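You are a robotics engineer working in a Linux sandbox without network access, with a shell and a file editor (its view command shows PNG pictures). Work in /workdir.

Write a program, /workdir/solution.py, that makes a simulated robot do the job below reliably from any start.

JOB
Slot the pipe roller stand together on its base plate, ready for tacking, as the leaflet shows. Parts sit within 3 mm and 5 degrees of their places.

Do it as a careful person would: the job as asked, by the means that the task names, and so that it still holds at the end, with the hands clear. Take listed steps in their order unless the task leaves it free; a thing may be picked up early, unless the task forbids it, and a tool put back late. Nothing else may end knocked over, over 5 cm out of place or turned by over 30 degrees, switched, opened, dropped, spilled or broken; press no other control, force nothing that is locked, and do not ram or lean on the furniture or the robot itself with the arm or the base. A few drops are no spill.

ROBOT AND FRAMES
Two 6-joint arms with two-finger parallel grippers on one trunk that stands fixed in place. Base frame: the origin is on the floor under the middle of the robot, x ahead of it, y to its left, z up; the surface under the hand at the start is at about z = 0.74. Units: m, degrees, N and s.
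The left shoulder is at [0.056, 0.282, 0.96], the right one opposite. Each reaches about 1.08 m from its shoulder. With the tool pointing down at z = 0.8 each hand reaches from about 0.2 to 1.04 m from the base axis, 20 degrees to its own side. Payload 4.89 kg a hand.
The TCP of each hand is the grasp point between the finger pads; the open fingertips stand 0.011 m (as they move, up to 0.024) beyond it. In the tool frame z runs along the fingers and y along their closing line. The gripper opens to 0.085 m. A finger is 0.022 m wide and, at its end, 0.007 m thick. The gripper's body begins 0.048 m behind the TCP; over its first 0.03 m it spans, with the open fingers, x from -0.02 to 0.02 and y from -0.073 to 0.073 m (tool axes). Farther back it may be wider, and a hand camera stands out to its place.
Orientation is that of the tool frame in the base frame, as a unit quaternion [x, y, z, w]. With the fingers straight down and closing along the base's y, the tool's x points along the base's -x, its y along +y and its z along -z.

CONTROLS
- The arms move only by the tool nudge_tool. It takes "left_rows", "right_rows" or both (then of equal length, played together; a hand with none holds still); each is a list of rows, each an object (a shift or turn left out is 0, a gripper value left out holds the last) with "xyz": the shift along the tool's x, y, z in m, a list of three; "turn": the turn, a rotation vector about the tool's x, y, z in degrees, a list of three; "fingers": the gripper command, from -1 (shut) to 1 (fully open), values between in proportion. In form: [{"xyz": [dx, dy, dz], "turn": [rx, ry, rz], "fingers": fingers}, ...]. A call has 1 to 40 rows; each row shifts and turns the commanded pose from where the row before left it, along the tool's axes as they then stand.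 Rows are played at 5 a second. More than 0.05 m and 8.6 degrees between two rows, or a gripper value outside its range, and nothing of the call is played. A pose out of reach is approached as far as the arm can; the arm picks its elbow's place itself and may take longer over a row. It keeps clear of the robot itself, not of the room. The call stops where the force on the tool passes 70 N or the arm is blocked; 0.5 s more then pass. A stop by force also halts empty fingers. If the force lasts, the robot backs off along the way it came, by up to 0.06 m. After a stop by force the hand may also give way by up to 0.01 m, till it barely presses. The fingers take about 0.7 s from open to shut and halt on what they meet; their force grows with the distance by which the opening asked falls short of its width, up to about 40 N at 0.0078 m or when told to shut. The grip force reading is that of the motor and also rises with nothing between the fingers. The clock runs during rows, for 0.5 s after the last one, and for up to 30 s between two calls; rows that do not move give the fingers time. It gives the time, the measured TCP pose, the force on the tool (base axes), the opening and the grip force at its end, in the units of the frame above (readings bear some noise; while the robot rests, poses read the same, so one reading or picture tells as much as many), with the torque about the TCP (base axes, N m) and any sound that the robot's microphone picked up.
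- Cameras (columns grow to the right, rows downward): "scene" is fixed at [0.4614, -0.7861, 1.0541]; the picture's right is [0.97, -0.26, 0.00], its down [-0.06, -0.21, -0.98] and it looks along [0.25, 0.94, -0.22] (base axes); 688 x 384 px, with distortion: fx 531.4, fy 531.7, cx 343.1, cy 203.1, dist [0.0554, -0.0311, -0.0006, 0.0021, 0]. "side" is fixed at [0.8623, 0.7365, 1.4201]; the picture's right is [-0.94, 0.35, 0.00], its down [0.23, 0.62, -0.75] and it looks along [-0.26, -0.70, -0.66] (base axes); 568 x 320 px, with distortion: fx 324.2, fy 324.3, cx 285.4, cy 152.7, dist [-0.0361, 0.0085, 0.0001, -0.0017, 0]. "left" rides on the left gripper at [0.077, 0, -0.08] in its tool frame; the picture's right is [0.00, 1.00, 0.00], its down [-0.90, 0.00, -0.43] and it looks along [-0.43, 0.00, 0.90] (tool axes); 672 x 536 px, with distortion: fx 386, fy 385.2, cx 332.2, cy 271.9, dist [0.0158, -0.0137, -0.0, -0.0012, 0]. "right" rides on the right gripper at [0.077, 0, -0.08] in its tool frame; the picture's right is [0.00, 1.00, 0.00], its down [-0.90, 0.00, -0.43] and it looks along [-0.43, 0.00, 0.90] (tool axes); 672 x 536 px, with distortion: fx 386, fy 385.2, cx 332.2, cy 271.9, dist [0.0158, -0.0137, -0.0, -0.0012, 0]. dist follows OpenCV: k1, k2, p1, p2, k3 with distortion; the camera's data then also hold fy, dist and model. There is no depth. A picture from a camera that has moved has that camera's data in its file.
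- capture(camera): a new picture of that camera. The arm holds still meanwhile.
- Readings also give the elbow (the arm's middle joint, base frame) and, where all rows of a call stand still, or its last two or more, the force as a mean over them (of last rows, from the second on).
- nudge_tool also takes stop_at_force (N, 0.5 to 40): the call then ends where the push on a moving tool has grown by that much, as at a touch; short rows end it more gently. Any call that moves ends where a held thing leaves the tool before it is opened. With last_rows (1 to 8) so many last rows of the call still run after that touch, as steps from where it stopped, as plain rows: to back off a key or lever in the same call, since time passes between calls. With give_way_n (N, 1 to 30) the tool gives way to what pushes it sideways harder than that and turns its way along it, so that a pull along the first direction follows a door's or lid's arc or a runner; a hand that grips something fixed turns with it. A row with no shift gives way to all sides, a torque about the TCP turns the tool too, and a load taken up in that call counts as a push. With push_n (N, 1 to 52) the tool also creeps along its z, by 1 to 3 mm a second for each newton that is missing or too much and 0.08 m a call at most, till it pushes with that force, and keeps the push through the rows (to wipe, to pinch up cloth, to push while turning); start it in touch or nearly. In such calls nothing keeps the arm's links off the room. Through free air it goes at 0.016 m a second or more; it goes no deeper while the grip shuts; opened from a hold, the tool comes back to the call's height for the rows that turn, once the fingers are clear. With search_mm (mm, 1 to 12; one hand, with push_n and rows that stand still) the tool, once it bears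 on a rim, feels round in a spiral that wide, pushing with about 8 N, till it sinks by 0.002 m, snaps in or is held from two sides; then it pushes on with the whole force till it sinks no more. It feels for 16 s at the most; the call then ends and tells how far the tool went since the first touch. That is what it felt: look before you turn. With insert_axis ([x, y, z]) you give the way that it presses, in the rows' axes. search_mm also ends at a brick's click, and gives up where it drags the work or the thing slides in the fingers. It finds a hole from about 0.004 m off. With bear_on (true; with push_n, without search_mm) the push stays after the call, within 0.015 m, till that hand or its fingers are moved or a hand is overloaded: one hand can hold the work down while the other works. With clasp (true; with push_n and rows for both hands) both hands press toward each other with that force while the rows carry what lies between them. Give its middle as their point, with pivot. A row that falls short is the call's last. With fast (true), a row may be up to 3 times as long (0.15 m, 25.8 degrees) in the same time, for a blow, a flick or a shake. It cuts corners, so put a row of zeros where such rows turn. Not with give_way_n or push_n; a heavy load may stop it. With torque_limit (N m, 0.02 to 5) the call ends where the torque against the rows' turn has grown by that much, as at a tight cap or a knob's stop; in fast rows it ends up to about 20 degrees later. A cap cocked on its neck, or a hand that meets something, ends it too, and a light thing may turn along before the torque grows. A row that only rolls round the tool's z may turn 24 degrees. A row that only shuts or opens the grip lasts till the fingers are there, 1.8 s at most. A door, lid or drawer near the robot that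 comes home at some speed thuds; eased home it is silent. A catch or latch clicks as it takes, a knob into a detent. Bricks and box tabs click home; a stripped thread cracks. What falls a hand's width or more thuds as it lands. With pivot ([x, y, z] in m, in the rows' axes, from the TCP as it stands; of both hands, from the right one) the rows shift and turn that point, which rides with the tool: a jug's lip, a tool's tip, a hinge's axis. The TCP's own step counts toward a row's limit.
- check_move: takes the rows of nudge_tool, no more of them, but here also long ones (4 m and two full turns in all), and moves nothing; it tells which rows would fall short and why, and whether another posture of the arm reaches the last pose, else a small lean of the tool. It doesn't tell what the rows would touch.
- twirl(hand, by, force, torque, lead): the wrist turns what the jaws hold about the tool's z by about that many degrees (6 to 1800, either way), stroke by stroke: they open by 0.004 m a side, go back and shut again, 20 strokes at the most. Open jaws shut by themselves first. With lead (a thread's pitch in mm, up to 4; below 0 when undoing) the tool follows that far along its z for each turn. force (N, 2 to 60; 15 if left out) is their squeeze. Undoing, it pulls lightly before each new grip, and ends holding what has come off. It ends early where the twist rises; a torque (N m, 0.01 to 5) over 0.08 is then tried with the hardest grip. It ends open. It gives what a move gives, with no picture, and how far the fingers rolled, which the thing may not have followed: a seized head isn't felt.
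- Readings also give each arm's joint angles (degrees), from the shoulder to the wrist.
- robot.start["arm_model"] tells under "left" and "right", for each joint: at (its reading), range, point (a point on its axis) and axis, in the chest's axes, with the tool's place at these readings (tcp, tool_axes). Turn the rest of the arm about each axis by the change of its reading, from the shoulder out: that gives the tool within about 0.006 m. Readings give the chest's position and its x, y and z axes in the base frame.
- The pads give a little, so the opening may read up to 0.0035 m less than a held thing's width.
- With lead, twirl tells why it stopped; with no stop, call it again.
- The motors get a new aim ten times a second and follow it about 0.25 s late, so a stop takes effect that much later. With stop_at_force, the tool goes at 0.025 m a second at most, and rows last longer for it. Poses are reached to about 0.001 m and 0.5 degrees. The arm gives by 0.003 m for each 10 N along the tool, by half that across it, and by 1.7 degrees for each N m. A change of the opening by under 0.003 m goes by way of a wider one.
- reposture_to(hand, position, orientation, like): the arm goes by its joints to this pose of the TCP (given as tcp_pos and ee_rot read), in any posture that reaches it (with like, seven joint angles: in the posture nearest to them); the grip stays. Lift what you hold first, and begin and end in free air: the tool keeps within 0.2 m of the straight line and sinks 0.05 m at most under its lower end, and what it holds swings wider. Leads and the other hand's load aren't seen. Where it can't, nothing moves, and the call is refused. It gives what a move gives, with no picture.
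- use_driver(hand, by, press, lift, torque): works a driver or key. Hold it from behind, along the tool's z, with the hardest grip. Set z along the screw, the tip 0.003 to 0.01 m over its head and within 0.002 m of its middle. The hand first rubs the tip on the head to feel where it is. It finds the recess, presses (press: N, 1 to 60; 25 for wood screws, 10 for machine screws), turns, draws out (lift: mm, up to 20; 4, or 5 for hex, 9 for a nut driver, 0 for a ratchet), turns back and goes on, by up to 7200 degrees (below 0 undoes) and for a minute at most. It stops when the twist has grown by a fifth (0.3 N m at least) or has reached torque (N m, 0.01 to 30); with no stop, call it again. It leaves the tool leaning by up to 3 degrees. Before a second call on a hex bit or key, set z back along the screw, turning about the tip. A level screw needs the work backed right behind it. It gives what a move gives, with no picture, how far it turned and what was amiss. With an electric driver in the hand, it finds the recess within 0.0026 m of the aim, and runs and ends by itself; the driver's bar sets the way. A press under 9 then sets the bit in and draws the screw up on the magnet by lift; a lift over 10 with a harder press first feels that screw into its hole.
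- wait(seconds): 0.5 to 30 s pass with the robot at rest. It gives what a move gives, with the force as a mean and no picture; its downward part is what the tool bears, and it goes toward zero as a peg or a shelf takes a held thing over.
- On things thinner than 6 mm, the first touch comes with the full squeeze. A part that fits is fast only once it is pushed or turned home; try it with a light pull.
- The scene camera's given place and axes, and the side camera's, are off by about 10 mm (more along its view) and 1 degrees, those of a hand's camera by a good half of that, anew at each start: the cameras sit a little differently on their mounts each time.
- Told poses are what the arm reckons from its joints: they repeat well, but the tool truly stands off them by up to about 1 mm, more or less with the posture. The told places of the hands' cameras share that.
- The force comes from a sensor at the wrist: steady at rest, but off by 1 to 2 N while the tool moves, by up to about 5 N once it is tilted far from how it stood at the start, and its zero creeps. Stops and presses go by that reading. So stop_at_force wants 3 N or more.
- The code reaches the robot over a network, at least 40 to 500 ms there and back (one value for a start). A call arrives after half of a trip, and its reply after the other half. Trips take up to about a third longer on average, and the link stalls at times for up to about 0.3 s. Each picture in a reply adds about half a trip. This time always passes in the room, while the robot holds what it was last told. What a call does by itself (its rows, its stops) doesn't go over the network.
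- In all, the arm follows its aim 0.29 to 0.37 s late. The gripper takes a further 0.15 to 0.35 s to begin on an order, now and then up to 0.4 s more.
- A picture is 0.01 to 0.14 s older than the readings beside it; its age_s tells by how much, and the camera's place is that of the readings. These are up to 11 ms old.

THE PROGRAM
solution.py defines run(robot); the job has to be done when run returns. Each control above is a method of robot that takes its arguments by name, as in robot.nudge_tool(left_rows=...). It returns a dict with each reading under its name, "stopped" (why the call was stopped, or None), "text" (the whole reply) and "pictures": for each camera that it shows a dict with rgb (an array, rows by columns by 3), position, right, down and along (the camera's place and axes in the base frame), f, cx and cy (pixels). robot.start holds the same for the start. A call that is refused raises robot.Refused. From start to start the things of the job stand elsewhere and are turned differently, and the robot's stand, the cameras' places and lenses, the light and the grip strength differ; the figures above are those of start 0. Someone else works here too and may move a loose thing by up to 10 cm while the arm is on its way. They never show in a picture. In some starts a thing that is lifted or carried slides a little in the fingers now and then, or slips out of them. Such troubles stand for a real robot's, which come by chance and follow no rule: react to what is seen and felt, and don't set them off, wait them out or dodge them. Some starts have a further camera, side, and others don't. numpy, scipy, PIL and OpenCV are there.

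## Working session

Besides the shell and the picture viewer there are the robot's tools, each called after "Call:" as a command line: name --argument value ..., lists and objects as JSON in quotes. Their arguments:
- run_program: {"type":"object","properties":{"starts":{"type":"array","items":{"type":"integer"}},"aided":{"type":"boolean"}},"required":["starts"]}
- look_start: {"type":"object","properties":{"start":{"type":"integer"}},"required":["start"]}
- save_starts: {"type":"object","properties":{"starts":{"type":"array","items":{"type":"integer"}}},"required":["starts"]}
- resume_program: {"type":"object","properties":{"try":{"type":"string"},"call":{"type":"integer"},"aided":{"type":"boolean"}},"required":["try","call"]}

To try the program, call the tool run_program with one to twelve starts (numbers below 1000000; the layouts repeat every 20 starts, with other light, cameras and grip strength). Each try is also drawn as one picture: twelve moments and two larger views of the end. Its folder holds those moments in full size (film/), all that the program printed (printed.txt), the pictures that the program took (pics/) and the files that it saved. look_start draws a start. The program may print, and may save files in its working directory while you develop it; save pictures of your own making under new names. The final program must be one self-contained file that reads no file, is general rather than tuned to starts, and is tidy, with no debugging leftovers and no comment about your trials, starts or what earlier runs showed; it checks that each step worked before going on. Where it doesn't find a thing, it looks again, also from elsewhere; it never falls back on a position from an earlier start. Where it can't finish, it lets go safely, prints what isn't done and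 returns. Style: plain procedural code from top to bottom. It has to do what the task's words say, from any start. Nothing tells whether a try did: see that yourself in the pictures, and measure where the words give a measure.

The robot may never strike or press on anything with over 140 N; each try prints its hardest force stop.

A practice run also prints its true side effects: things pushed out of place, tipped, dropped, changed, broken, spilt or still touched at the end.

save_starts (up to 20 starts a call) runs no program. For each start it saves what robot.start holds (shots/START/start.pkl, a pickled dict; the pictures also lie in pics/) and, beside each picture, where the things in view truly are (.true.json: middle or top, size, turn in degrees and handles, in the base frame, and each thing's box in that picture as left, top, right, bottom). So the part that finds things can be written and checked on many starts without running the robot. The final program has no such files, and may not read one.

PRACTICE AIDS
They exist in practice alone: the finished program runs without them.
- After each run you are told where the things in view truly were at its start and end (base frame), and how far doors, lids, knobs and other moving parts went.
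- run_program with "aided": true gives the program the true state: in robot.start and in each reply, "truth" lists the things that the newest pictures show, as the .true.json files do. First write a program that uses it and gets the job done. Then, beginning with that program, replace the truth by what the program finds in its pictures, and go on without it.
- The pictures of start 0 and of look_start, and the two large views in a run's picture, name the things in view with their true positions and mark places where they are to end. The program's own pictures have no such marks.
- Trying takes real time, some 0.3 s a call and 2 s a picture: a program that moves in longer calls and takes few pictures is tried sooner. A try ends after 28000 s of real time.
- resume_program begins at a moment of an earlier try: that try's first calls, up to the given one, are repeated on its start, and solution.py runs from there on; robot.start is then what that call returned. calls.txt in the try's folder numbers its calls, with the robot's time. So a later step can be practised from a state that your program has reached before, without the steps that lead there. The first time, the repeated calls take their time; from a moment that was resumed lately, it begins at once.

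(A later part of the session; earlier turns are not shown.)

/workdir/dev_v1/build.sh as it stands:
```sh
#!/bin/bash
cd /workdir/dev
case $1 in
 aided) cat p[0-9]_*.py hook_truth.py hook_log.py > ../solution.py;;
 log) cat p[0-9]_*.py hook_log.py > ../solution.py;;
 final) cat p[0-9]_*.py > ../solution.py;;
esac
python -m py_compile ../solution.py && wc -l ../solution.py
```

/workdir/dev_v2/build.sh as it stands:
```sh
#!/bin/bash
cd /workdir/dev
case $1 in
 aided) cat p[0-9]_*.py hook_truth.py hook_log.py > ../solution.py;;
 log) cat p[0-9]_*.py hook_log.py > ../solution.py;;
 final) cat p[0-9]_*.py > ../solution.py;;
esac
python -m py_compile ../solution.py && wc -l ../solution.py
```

```bash
cd /workdir; ls; ls dev; wc -l dev/p*.py; cat dev/build.sh; cat dev/p1_shapes.py
```

```text
__pycache__
dev
dev_v1
dev_v2
layouts.txt
pics
runs
shots
solution.py
start0
base.py
build.sh
cases.py
geo.py
hook_drop.py
hook_log.py
hook_truth.py
lib.py
mont.py
p1_shapes.py
p2_see.py
p3_arm.py
p4_find.py
p5_plan.py
p6_job.py
t1.py
t2.py
t3.py
t4.py
t_cal.py
t_cal2.py
t_dim.py
t_dim2.py
t_fall.py
t_flat.py
t_plan.py
t_slide.py
  170 dev/p1_shapes.py
  181 dev/p2_see.py
  240 dev/p3_arm.py
  422 dev/p4_find.py
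  189 dev/p5_plan.py
  223 dev/p6_job.py
 1425 total
#!/bin/bash
cd /workdir/dev
case $1 in
 aided) cat p[0-9]_*.py hook_truth.py hook_log.py > ../solution.py;;
 drop) cat p[0-9]_*.py hook_log.py hook_drop.py > ../solution.py;;
 log) cat p[0-9]_*.py hook_log.py > ../solution.py;;
 final) cat p[0-9]_*.py > ../solution.py;;
esac
python -m py_compile ../solution.py && wc -l ../solution.py
"""Slots the pipe roller stand together: nuts, cheeks, webs, rollers, handles."""
from itertools import product

import cv2
import numpy as np
from scipy.fft import fftn, ifftn
from scipy.optimize import least_squares, linear_sum_assignment
from scipy.spatial.transform import Rotation

MM = 0.001


# ---------------------------------------------------------------- poses

def pose(x=0.0, y=0.0, z=0.0, yaw=0.0, pitch=0.0, roll=0.0):
    """A 4 x 4 pose from metres and degrees."""
    T = np.eye(4)
    T[:3, :3] = Rotation.from_euler("ZYX", [yaw, pitch, roll], degrees=True).as_matrix()
    T[:3, 3] = x, y, z
    return T


def from_vector(v):
    """The pose (or stack of poses) of a shift and a rotation vector."""
    v = np.asarray(v, float)
    T = np.zeros(v.shape[:-1] + (4, 4))
    T[..., :3, :3] = Rotation.from_rotvec(v[..., 3:]).as_matrix()
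    T[..., :3, 3] = v[..., :3]
    T[..., 3, 3] = 1
    return T


def to_vector(T):
    return np.r_[T[:3, 3], Rotation.from_matrix(T[:3, :3]).as_rotvec()]


def spread(x, y, z, rx, ry, rz):
    """Uncertainties of a pose, from millimetres and degrees."""
    return np.r_[np.array([x, y, z]) * MM, np.radians([rx, ry, rz])]


def inv(T):
    return np.linalg.inv(T)


def apply(T, points):
    return np.asarray(points) @ T[:3, :3].T + T[:3, 3]


def unit(v):
    return v / np.maximum(np.linalg.norm(v, axis=-1, keepdims=True), 1e-12)


def yaw_of(T):
    return np.degrees(np.arctan2(T[1, 0], T[0, 0]))


def lean_of(T):
    return np.degrees(np.arccos(np.clip(T[2, 2], -1, 1)))


def raised(T, height):
    return pose(z=height) @ T


def gap(A, B):
    """Distance (m) and angle (degrees) between two poses."""
    v = to_vector(inv(A) @ B)
    return np.linalg.norm(v[:3]), np.degrees(np.linalg.norm(v[3:]))


# ---------------------------------------------------------------- the parts' shapes (drawn in mm)

def box(x, y, length, width):
    return np.array([[-1, -1], [1, -1], [1, 1], [-1, 1]]) * [length / 2, width / 2] + [x, y]


def ring(x, y, diameter, corners=16, turn=0.0):
    a = np.radians(turn) + np.arange(corners) * 2 * np.pi / corners
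    return np.c_[np.cos(a), np.sin(a)] * diameter / 2 + [x, y]


def mirrored(half):
    half = np.array(half, float)
    return np.vstack([half, half[::-1] * [-1, 1]])


def prism(outline, low, high, holes=(), frame=np.eye(4), step=2.5):
    """An outline extruded along the frame's z: a raster to block sight lines, and its edges."""
    corner = outline.min(0)
    raster = np.zeros(np.ceil((outline.max(0) - corner) * 4).astype(int)[::-1] + 1, np.uint8)
    solid = {"frame": frame, "raster": raster,
             "low": np.r_[corner, low] * MM, "high": np.r_[outline.max(0), high] * MM}
    points, tangents, outward = [], [], []
    for k, loop in enumerate([outline] + [hole[::-1] for hole in holes]):
        cv2.fillPoly(raster, [np.round((loop - corner) * 4).astype(np.int32)], int(k == 0))
        if step is None:
            return solid
        sides = np.roll(loop, -1, 0) - loop
        for start, side, before in zip(loop, sides, np.roll(sides, 1, 0)):
            length = np.linalg.norm(side)
            count = max(1, round(length / step))
            tangent = np.r_[side / length, 0]
            normal = np.array([tangent[1], -tangent[0], 0])
            for level, face in ((low, -1), (high, 1)):
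                for i in range(count):
                    points.append(np.r_[start + side * (i + 0.5) / count, level])
                    tangents.append(tangent)
                    outward.append(normal + [0, 0, face])
            if unit(before) @ tangent[:2] < 0.87:
                count = max(2, round((high - low) / step))
                for i in range(count):
                    points.append(np.r_[start, low + (high - low) * (i + 0.5) / count])
                    tangents.append([0, 0, 1])
                    outward.append(normal + np.r_[unit(before)[::-1] * [1, -1], 0])
    return dict(solid, points=apply(frame, np.array(points) * MM),
                tangents=np.array(tangents) @ frame[:3, :3].T,
                outward=unit(np.array(outward)) @ frame[:3, :3].T)


def tube(path, diameter, step=2.5):
    """A round bar along a path; its outline depends on where it is seen from."""
    path = np.array(path, float)
    points, tangents = [], []
    for a, b in zip(path[:-1], path[1:]):
        count = max(1, round(np.linalg.norm(b - a) / step))
        points += [a + (b - a) * (i + 0.5) / count for i in range(count)]
        tangents += [unit(b - a)] * count
    return {"axis": np.array(points) * MM, "tangents": np.array(tangents), "radius": diameter / 2 * MM}


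UPRIGHT = pose(roll=90)
ENDWISE = pose(pitch=90)
NUT_HOLES = [(x, y) for x in (-122, 122) for y in (-59, 59)]
PLATE_HOLES = ([ring(x, y, 14.4) for x, y in NUT_HOLES]
               + [ring(x, y, 8.8, 12) for x in (-122, 122) for y in (-24, 24)]
               + [box(x, y, 24.7, 5.7) for x in (-48, 48) for y in (-28, 28)]
               + [box(x, y, 5.7, 16.7) for x in (-80, 0, 80) for y in (-54, 54)])
CHEEK = mirrored([(36, 0), (36, -5.6), (37.4, -7), (58.6, -7), (60, -5.6), (60, 0), (95, 0), (95, 41),
                  (92, 44), (85.4, 44), (82.9, 41), (82.9, 21.7), (77.1, 21.7), (77.1, 41), (74.6, 44),
                  (64, 68), (57, 68), (54.5, 64), (54.5, 49), (41.5, 49), (41.5, 64), (39, 68),
                  (32.5, 68), (5.4, 44), (2.9, 41), (2.9, 21.7)])
WEB = mirrored([(23.1, 0), (25.1, 2.7), (25.1, 22.3), (30.9, 22.3), (30.9, 2.7), (32.9, 0), (46, 0),
                (46, -5.6), (47.4, -7), (60.6, -7), (62, -5.6), (62, 0), (68, 0), (68, 10), (36, 44)])
LOOP = mirrored([(24, 7)] + [(10 + 14 * np.cos(a), 41 + 14 * np.sin(a)) for a in np.linspace(0, np.pi / 2, 9)])

# Every part's origin is on the level where it seats, with z up and y the way that the fingers close on it.
SHAPES = {
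    "plate": [prism(box(0, 0, 290, 160), -8, 0, PLATE_HOLES, step=4)],
    "nut": [prism(ring(0, 0, 21.94, 6), 0, 11, [ring(0, 0, 10, 24)], step=1.2),
            prism(ring(0, 0, 13.6, 24), -4, 0, [ring(0, 0, 10, 24)])],
    "cheek": [prism(CHEEK, -2.5, 2.5, frame=UPRIGHT, step=1.7)],
    "web": [prism(WEB, -2.5, 2.5, frame=UPRIGHT, step=1.7)],
    "roller": [prism(ring(0, 0, 50, 48), -21.5, 21.5, frame=ENDWISE),
               prism(ring(0, 0, 47, 48), -23, 23, frame=ENDWISE),
               prism(ring(0, 0, 12, 24), -37.5, 37.5, frame=ENDWISE),
               tube([(-21.5, 0, 0), (21.5, 0, 0)], 50, 1.5),
               tube([(23, 0, 0), (37, 0, 0)], 12, 1), tube([(-37, 0, 0), (-23, 0, 0)], 12, 1)],
    "handle": [tube([(x, 0, z) for x, z in LOOP], 10, 1.5),
               prism(np.vstack([mirrored([(28, 0), (28, 46), (23, 55), (14, 59)]),
                                mirrored([(20, 0), (20, 44), (13, 51)])[::-1]]), -3.5, 3.5,
                     frame=UPRIGHT, step=None)]
              + [prism(ring(x, 0, 15, 24), 0, 2) for x in (-24, 24)]
              + [tube([(x, 0, -6.5), (x, 0, -0.5)], 8, 1) for x in (-24, 24)],
    "rack": [prism(box(0, 0, 170, 212), -10, 0, step=4)]
            + [prism(box(0, 42 * i + side, 160, 8), 0, 12, step=6) for i in range(-2, 3) for side in (-7, 7)],
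    "board": [prism(box(0, 0, 220, 220), -12, 0, step=4)],
    "leaflet": [prism(box(0, 150, 420, 300), -depth, 0, frame=pose(z=6 * MM, roll=60), step=step)
                for depth, step in ((1, 6), (150, None))],
}
```

```bash
cd /workdir; cat dev/p2_see.py dev/p3_arm.py
```

```text
# ---------------------------------------------------------------- fitting shapes to pictures

def project(view, points):
    """Pixels of points in the base frame."""
    c = (points - view["camera"][:3, 3]) @ view["camera"][:3, :3]
    depth = np.maximum(c[..., 2], 0.01)
    x, y = np.clip(c[..., 0] / depth, -1.5, 1.5), np.clip(c[..., 1] / depth, -1.5, 1.5)
    fx, fy, cx, cy, k1, k2, p1, p2, k3 = view["lens"]
    r = np.minimum(x * x + y * y, 1.6)
    s = 1 + r * (k1 + r * (k2 + r * k3))
    return np.stack([fx * (x * s + 2 * p1 * x * y + p2 * (r + 2 * x * x)) + cx,
                     fy * (y * s + p1 * (r + 2 * y * y) + 2 * p2 * x * y) + cy], -1)


def hidden(eye, points, things):
    """Which points lie behind one of the things, given as (kind, pose), as seen from the eye."""
    blocked = np.zeros(len(points), bool)
    for kind, T in things:
        for solid in SHAPES[kind]:
            if "raster" not in solid:
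                continue
            back = inv(T @ solid["frame"])
            start = apply(back, points)
            ray = apply(back, eye) - start
            ray[np.abs(ray) < 1e-9] = 1e-9
            a, b = (solid["low"] - start) / ray, (solid["high"] - start) / ray
            near = np.maximum(np.minimum(a, b).max(1), 0)
            far = np.minimum(np.maximum(a, b).min(1), 1)
            hit = np.flatnonzero((near < far) & ~blocked)
            t = near[hit, None] + (far - near)[hit, None] * np.linspace(0.02, 0.98, 24)
            cell = (start[hit, None, :2] + t[..., None] * ray[hit, None, :2] - solid["low"][:2]) * 4 / MM
            cell = np.round(cell).astype(int)
            blocked[hit] = solid["raster"][cell[..., 1], cell[..., 0]].any(1)
    return blocked


def edges_from(eye, kind, T, others=()):
    """Points and tangents, in the part's frame, of those of its edges that can be seen from the eye."""
    points, tangents, outward = [], [], []
    for solid in SHAPES[kind]:
        if "axis" in solid:
            side = unit(np.cross(solid["tangents"], solid["axis"] - apply(inv(T), eye)))
            for sign in (-1, 1):
                points.append(solid["axis"] + sign * solid["radius"] * side)
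                tangents.append(solid["tangents"])
                outward.append(sign * side)
        elif "points" in solid:
            points.append(solid["points"])
            tangents.append(solid["tangents"])
            outward.append(solid["outward"])
    points, tangents, outward = np.vstack(points), np.vstack(tangents), np.vstack(outward)
    keep = ~hidden(eye, apply(T, points + 0.4 * MM * outward), [(kind, T)] + list(others))
    return points[keep], tangents[keep]


def visible_edges(view, kind, T, others=()):
    points, tangents = edges_from(view["camera"][:3, 3], kind, T, others)
    keep = in_view(view, apply(T, points)) if len(points) else []
    return points[keep], tangents[keep]


def lookup(image, pixels, outside=0):
    pixels = pixels.astype(np.float32)
    flat = pixels.reshape(len(pixels), -1, 2)
    values = cv2.remap(image, flat[..., 0], flat[..., 1], cv2.INTER_LINEAR, borderValue=outside)
    return values.reshape(pixels.shape[:-1] + image.shape[2:])


def in_view(view, points):
    return lookup(view["free"], project(view, points)) > 0.99


def picture_normals(view, points, tangents):
    pixels = project(view, points)
    along = unit(project(view, points + 0.2 * MM * tangents) - pixels)
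    return pixels, along[:, ::-1] * [1, -1]


def edge_profiles(view, pixels, normals, reach):
    """Edge strength along each normal, in half-pixel steps out to the reach."""
    offsets = np.arange(-2 * reach - 1, 2 * reach + 2) / 2
    along = normals[:, ::-1] * [1, -1]
    grid = (pixels[:, None, None] + offsets[None, :, None, None] * normals[:, None, None]
            + np.array([-1.2, 0, 1.2])[None, None, :, None] * along[:, None, None])
    values = lookup(view["image"], grid).mean(2)
    slope = np.linalg.norm(values[:, 2:] - values[:, :-2], axis=2)
    free = lookup(view["free"], grid[:, 1:-1, 1]) > 0.99
    return offsets[1:-1], slope * free / lookup(view["level"], pixels, 255)[:, None]


def nearest_edges(view, pixels, normals, width):
    """For each model point, the offset to the picture's likeliest edge and how clear that is."""
    offsets, strength = edge_profiles(view, pixels, normals, int(2.5 * width + 2))
    left, middle, right = strength[:, :-2], strength[:, 1:-1], strength[:, 2:]
    peak = (middle > left) & (middle >= right) & (left > 0) & (right > 0)
    clear = peak * middle ** 2 / (middle ** 2 + view["faint"] ** 2)
    rows = np.arange(len(pixels))
    best = (clear * middle ** 0.3 * np.exp(-0.5 * (offsets[1:-1] / width) ** 2)).argmax(1)
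    left, middle, right = left[rows, best], middle[rows, best], right[rows, best]
    fine = 0.25 * (right - left) / np.maximum(2 * middle - left - right, 1e-9)
    return offsets[1:-1][best] + np.clip(fine, -0.25, 0.25), clear[rows, best]


def refine(views, kind, T, doubt, others=(), widths=(4, 3, 2, 1.5, 1, 1), prior=None):
    """Fits a part's pose to its edges. doubt: how far it may lie from the prior, in its own axes.

    Returns the pose, the share of its edges that were found, and the fit's information matrix.
    """
    prior = T if prior is None else prior
    doubt = np.maximum(doubt, 1e-7)
    share, information = 0.0, np.zeros((6, 6))
    for k, width in enumerate(widths):
        if k % 2 == 0:
            edges = [visible_edges(view, kind, T, others) for view in views]
        rows, offsets, weights = [], [], []
        for view, (points, tangents) in zip(views, edges):
            if len(points) < 6:
                continue
            pixels, normals = picture_normals(view, apply(T, points), tangents @ T[:3, :3].T)
            offset, clear = nearest_edges(view, pixels, normals, width)
            moved = [project(view, apply(T @ from_vector(step), points)) for step in 1e-5 * np.eye(6)]
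            rows.append(((np.array(moved) - pixels) * normals).sum(2).T / 1e-5)
            offsets.append(offset)
            weights.append(clear)
        if not rows:
            break
        J, offset, clear = np.vstack(rows), np.concatenate(offsets), np.concatenate(weights)
        step = np.zeros(6)
        for _ in range(4):
            miss = offset - J @ step
            weight = clear / (1 + (miss / (0.7 * width)) ** 2) ** 2 / (1.5 * width) ** 2
            information = J.T @ (J * weight[:, None])
            step = np.linalg.solve(information + np.diag(doubt ** -2),
                                   J.T @ (weight * offset) - to_vector(inv(prior) @ T) / doubt ** 2)
        T = T @ from_vector(step)
        share = float(np.mean(clear * (np.abs(offset - J @ step) < 1.2)))
    return T, share, information


def edge_field(image, level, faint):
    """The direction of the picture's edges as doubled angles, of length 1 where an edge is clear."""
    gx, gy = cv2.Sobel(image, -1, 1, 0, scale=1 / 8), cv2.Sobel(image, -1, 0, 1, scale=1 / 8)
    xx, xy, yy = (gx * gx).sum(2), (gx * gy).sum(2), (gy * gy).sum(2)
    return np.dstack([xx - yy, 2 * xy]) / (xx + yy + (faint * level) ** 2)[..., None]


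def shifts(x=(0,), y=(0,), z=(0,), rx=(0,), ry=(0,), rz=(0,)):
    """All combinations of these shifts (mm) and turns (degrees), as poses."""
    return from_vector(np.stack(np.meshgrid(x, y, z, rx, ry, rz), -1).reshape(-1, 6) * spread(1, 1, 1, 1, 1, 1))


def match(view, points, tangents, poses, blur=0.8):
    """How well the picture's edges run along these model edges, for each pose of a stack."""
    field = cv2.GaussianBlur(view["field"] * view["free"][..., None], (0, 0), blur)
    ends = np.vstack([points, points + 0.2 * MM * tangents])
    scores = []
    for part in np.array_split(poses, len(poses) * len(ends) // 300000 + 1):
        pixels = project(view, ends @ part[:, :3, :3].transpose(0, 2, 1) + part[:, None, :3, 3])
        dx, dy = np.moveaxis(unit(pixels[:, len(points):] - pixels[:, :len(points)]), 2, 0)
        found = lookup(field, pixels[:, :len(points)])
        scores.append((found[..., 0] * (dy * dy - dx * dx) - found[..., 1] * 2 * dx * dy).mean(1))
    return np.concatenate(scores)


def locate(view, kind, T, steps, doubt, others=(), tries=3):
    """Fits a part that lies at T or some of the steps away from it. Returns its pose and the share of edges found."""
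    points, tangents = visible_edges(view, kind, T, others)
    if len(points) < 12:
        return T, 0.0
    sparse = slice(None, None, len(points) // 200 + 1)
    poses = T @ steps
    scores = match(view, points[sparse], tangents[sparse], poses)
    corners = project(view, points[::len(points) // 8] @ poses[:, :3, :3].transpose(0, 2, 1) + poses[:, None, :3, 3])
    fits = []
    for _ in range(tries):
        best = scores.argmax()
        fits.append(refine([view], kind, poses[best], doubt, others, (2.5, 2, 1.5, 1, 1, 1), T)[:2])
        scores[np.linalg.norm(corners - corners[best], axis=2).max(1) < 6] = -1
    return max(fits, key=lambda fit: fit[1])


# ---------------------------------------------------------------- the arms

HANDS = ("left", "right")
DOWN = pose(pitch=180)
FULL_OPENING = 0.085
cell = {}


def of_kind(kind):
    return [thing for thing in cell["things"] if thing["kind"] == kind]


def scenery(*left_out):
    """The kinds and poses of all known things but these."""
    return [(thing["kind"], thing["pose"]) for thing in cell["things"]
            if not any(thing is other for other in left_out)]


def tip_depth(opening):
    """How far the fingertips stand beyond the TCP at this opening."""
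    return np.sqrt(0.057 ** 2 - (opening / 2 - 0.006) ** 2) - 0.0328


def hand_blocks(opening):
    """The gripper as blocks in the tool frame, each as its least and greatest x, y and z."""
    half, tip = opening / 2 / MM, tip_depth(opening) / MM
    knuckle = 63 + 0.28 * half
    finger = [((-11, half, tip - 38), (11, half + 7, tip)),
              ((-8, half + 7, tip - 40), (8, half + 13.5, tip - 6)),
              ((-16, half + 1, tip - 50), (16, half + 33, tip - 40)),
              ((-20, 0.6 * half + 3, tip - 65), (20, (half + 36 + knuckle) / 2, tip - 50))]
    blocks = finger + [((a[0], -b[1], a[2]), (b[0], -a[1], b[2])) for a, b in finger]
    blocks += [((-20, -knuckle, -100), (20, knuckle, tip - 65)), ((-55, -20, -122), (-20, 20, -83)),
               ((-40, -40, -200), (40, 40, -100)), ((60, -20, -118), (100, 20, -80))]
    return np.array(blocks) * MM


def hand_points(opening):
    """Points over the outside of the gripper, in the tool frame."""
    points = []
    for k, (low, high) in enumerate(hand_blocks(opening)):
        spacing = 4.5 * MM if k in (0, 1, 4, 5) else 10 * MM
        axes = [np.linspace(a, b, int((b - a) / spacing) + 2) for a, b in zip(low, high)]
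        grid = np.stack(np.meshgrid(*axes), -1).reshape(-1, 3)
        points.append(grid[((grid == low) | (grid == high)).any(1)])
    return np.vstack(points)


def solve_arm(hand, targets):
    """Joint angles (degrees) for a stack of tool poses, and how much room each leaves to the arm's limits."""
    model = cell["robot"].start["arm_model"][hand]
    joints = [j for j, axis in enumerate(model["axis"]) if any(axis)]
    rest, limits = np.radians(model["at"])[joints], np.radians(model["range"])[joints]
    axes, points = unit(np.array(model["axis"])[joints]), np.array(model["point"])[joints]
    chest, home = np.eye(4), np.eye(4)
    chest[:3, :3] = np.transpose(cell["robot"].start["chest axes"])
    chest[:3, 3] = cell["robot"].start["chest position"]
    home[:3, :3], home[:3, 3] = np.transpose(model["tool_axes"]), model["tcp"]
    targets = inv(chest) @ np.reshape(targets, (-1, 4, 4))
    q = np.tile(rest, (len(targets), 1))
    turn = np.linalg.inv(home[:3, :3]) @ targets[:, :3, :3]
    q[:, -1] += np.arctan2(turn[:, 1, 0], turn[:, 0, 0]) * (axes[-1] @ home[:3, 2])
    for _ in range(24):
        T = np.tile(np.eye(4), (len(q), 1, 1))
        lines = []
        for j in range(len(joints)):
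            lines.append((T[:, :3, :3] @ axes[j], T[:, :3, :3] @ points[j] + T[:, :3, 3]))
            screw = from_vector(np.c_[np.zeros((len(q), 3)), (q[:, j, None] - rest[j]) * axes[j]])
            screw[:, :3, 3] = points[j] - screw[:, :3, :3] @ points[j]
            T = T @ screw
        T = T @ home
        twist = Rotation.from_matrix(targets[:, :3, :3] @ T[:, :3, :3].transpose(0, 2, 1)).as_rotvec()
        error = np.c_[targets[:, :3, 3] - T[:, :3, 3], twist]
        J = np.stack([np.c_[np.cross(axis, T[:, :3, 3] - point), axis] for axis, point in lines], 1)
        step = np.linalg.solve(J @ J.transpose(0, 2, 1) + 1e-4 * np.eye(6), J @ error[..., None])[..., 0]
        q += step / np.maximum(1, np.abs(step).max(1, keepdims=True) / 0.4)
        q[:, :-1] = np.clip(q[:, :-1], limits[:-1, 0] + 0.03, limits[:-1, 1])
    q[:, -1] = (q[:, -1] + np.pi) % (2 * np.pi) - np.pi
    room = np.degrees(np.minimum(q - limits[:, 0], limits[:, 1] - q))
    room[:, -1] = 5 * room[:, -1] + 10
    return np.degrees(q), np.where(np.linalg.norm(error, axis=1) < 1e-3, room.min(1), -1)


def within_reach(hand, T, room=22):
    """The pose, drawn in toward the shoulder as far as the arm needs and until in front of the leaflet."""
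    inward = unit(np.r_[np.array(cell["robot"].start["arm_model"][hand]["point"][0][:2]) - T[:2, 3], 0])
    choices = np.array([pose(*(inward * shift)) @ T for shift in np.arange(0, 0.4, 0.01)])
    good = solve_arm(hand, choices)[1] >= room
    for leaflet in of_kind("leaflet"):
        good &= apply(inv(leaflet["pose"]), choices[:, :3, 3])[:, 1] < -0.03
    return choices[good.argmax()]


def tool(hand):
    T = np.eye(4)
    T[:3, :3] = Rotation.from_quat(cell["reading"][hand + "_ee_rot"]).as_matrix()
    T[:3, 3] = cell["reading"][hand + "_tcp_pos"]
    return T


def opening_of(hand):
    return cell["reading"][hand + "_gripper_width"]


def play(hand, rows, aim, **options):
    """Plays rows that end at the aim and keeps track of the commanded pose. Tells why they stopped, if so."""
    for first in range(0, len(rows), 40):
        try:
            cell["reading"] = cell["robot"].nudge_tool(**{hand + "_rows": rows[first:first + 40]}, **options)
        except cell["robot"].Refused as refusal:
            cell["reading"] = dict(cell["reading"], stopped=f"refused: {refusal}")
        if cell["reading"]["stopped"]:
            break
    distance, angle = gap(aim, tool(hand))
    astray = cell["reading"]["stopped"] or distance > 1.5 * MM or angle > 0.8
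    cell["aim"][hand] = aim @ from_vector(to_vector(inv(aim) @ tool(hand)) * (1 if astray else 0.25))
    return cell["reading"]["stopped"]


def swing_and_yaw(T):
    """Splits a tool's orientation into its lean from straight down and its turn about the vertical."""
    axis = np.cross([0, 0, -1], T[:3, 2])
    swing = unit(axis) * np.arccos(np.clip(-T[2, 2], -1, 1))
    return swing, yaw_of(from_vector(np.r_[0, 0, 0, -swing]) @ T @ DOWN)


def move(hand, target, step=0.035, **options):
    """Moves the tool in a straight line, easing in and out, and rolls the way that the wrist allows."""
    start = cell["aim"][hand]
    (swing0, yaw0), (swing1, yaw1) = swing_and_yaw(start), swing_and_yaw(target)
    turn = (yaw1 - yaw0 + 180) % 360 - 180
    if abs(turn) > 20 or gap(start, target)[0] > 0.1:
        angles = solve_arm(hand, target)[0][0]
        now = cell["reading"][hand + "_joint angles"]
        wrist = (angles[-1] - now[-1] - angles[0] + now[0]) * (1 if hand == "left" else -1)
        turn += 360 * round((wrist - turn) / 360)
    shift = target[:3, 3] - start[:3, 3]
    count = max(np.linalg.norm(shift) / step, (abs(turn) + np.degrees(np.linalg.norm(swing1 - swing0))) / 8)
    pace = np.ones(int(count) + 1)
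    if not options:
        pace = np.r_[0.3, 0.7, pace[1:], 0.6, 0.3, 0.1, 0] if count > 0.5 else np.r_[1, 0]
    rows, before = [], start
    for s in np.cumsum(pace) / pace.sum():
        T = from_vector(np.r_[start[:3, 3] + s * shift, swing0 + s * (swing1 - swing0)])
        T = T @ pose(yaw=yaw0 + s * turn) @ DOWN
        row = to_vector(inv(before) @ T)
        rows.append({"xyz": row[:3].tolist(), "turn": np.degrees(row[3:]).tolist()})
        before = T
    return play(hand, rows, target, **options)


def set_fingers(hand, opening):
    rows = [{"fingers": float(np.clip(2 * opening / FULL_OPENING - 1, -1, 1))}]
    play(hand, rows, cell["aim"][hand])
    return opening_of(hand)


def at_height(T, z):
    return raised(T, z - T[2, 3])


def other_hand(hand):
    return HANDS[hand == "left"]


def travel(hand, target):
    """Sends the other hand out of the way, then crosses to the target. Tells why it stopped, if so."""
    if not cell["parked"][other_hand(hand)]:
        park(other_hand(hand))
    cell["parked"][hand] = False
    return cross(hand, target)


def cross(hand, target):
    """Goes up until clear of the parts, across, and down to the target."""
    start, safe = cell["aim"][hand], cell["table"] + 0.17
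    distance, angle = gap(at_height(start, 0), at_height(target, 0))
    way = [within_reach(hand, at_height(T, safe), 12) for T in (start, target)
           if T[2, 3] < safe - 0.01 and (distance > 0.015 or angle > 10)]
    for T in way + [target]:
        if move(hand, T):
            return cell["reading"]["stopped"]


def park(hand):
    """Takes a hand out of the other's way."""
    cross(hand, pose(0.45, 0.5 if hand == "left" else -0.5, cell["table"] + 0.28) @ DOWN)
    cell["parked"][hand] = True


# ---------------------------------------------------------------- the hand cameras

def camera_of(picture):
    T = np.eye(4)
    T[:3, :3] = Rotation.from_matrix(np.c_[picture["right"], picture["down"], picture["along"]]).as_matrix()
    T[:3, 3] = picture["position"]
    return T


def make_view(hand, picture, T, opening):
    """A hand camera's picture with its tool pose, ready for fitting."""
    image = cv2.GaussianBlur(picture["rgb"].astype(np.float32), (0, 0), 0.7)
    view = {"hand": hand, "tool": T, "opening": opening, "image": image, "faint": 0.06,
            "lens": [picture["f"], picture.get("fy", picture["f"]), picture["cx"], picture["cy"],
                     *picture.get("dist", np.zeros(5))],
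            "level": cv2.GaussianBlur(image.mean(2), (0, 0), 5) + 12}
    view["field"] = edge_field(image, view["level"], view["faint"])
    place_camera(view)
    return view


def place_camera(view):
    """Sets a view's camera from the best known mount, and masks the fingers out."""
    hand = view["hand"]
    view["camera"] = view["tool"] @ cell["mount"][hand]
    margin = (0.7 if cell["calibrated"][hand] else 9) * MM
    free = np.zeros(view["level"].shape, np.uint8)
    free[3:-3, 3:-3] = 1
    for low, high in hand_blocks(view["opening"])[:9]:
        low = np.maximum(low - margin, [-1, -1, -0.075])
        corners = np.stack(np.meshgrid(*zip(low, high + margin)), -1).reshape(-1, 3)
        pixels = project(view, apply(view["tool"], corners))
        cv2.fillConvexPoly(free, cv2.convexHull(pixels.round().astype(np.int32)), 0)
    view["free"] = free.astype(np.float32)


def look(hand):
    picture = cell["robot"].capture(camera=hand)["pictures"][hand]
    return make_view(hand, picture, tool(hand), opening_of(hand))


def begin(robot):
    cell.clear()
    cell.update(robot=robot, reading=robot.start, table=0.74, things=[])
    cell["aim"] = {hand: tool(hand) for hand in HANDS}
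    cell["mount"] = {hand: inv(tool(hand)) @ camera_of(robot.start["pictures"][hand]) for hand in HANDS}
    cell["calibrated"] = dict.fromkeys(HANDS, False)
    cell["parked"] = dict.fromkeys(HANDS, False)
```

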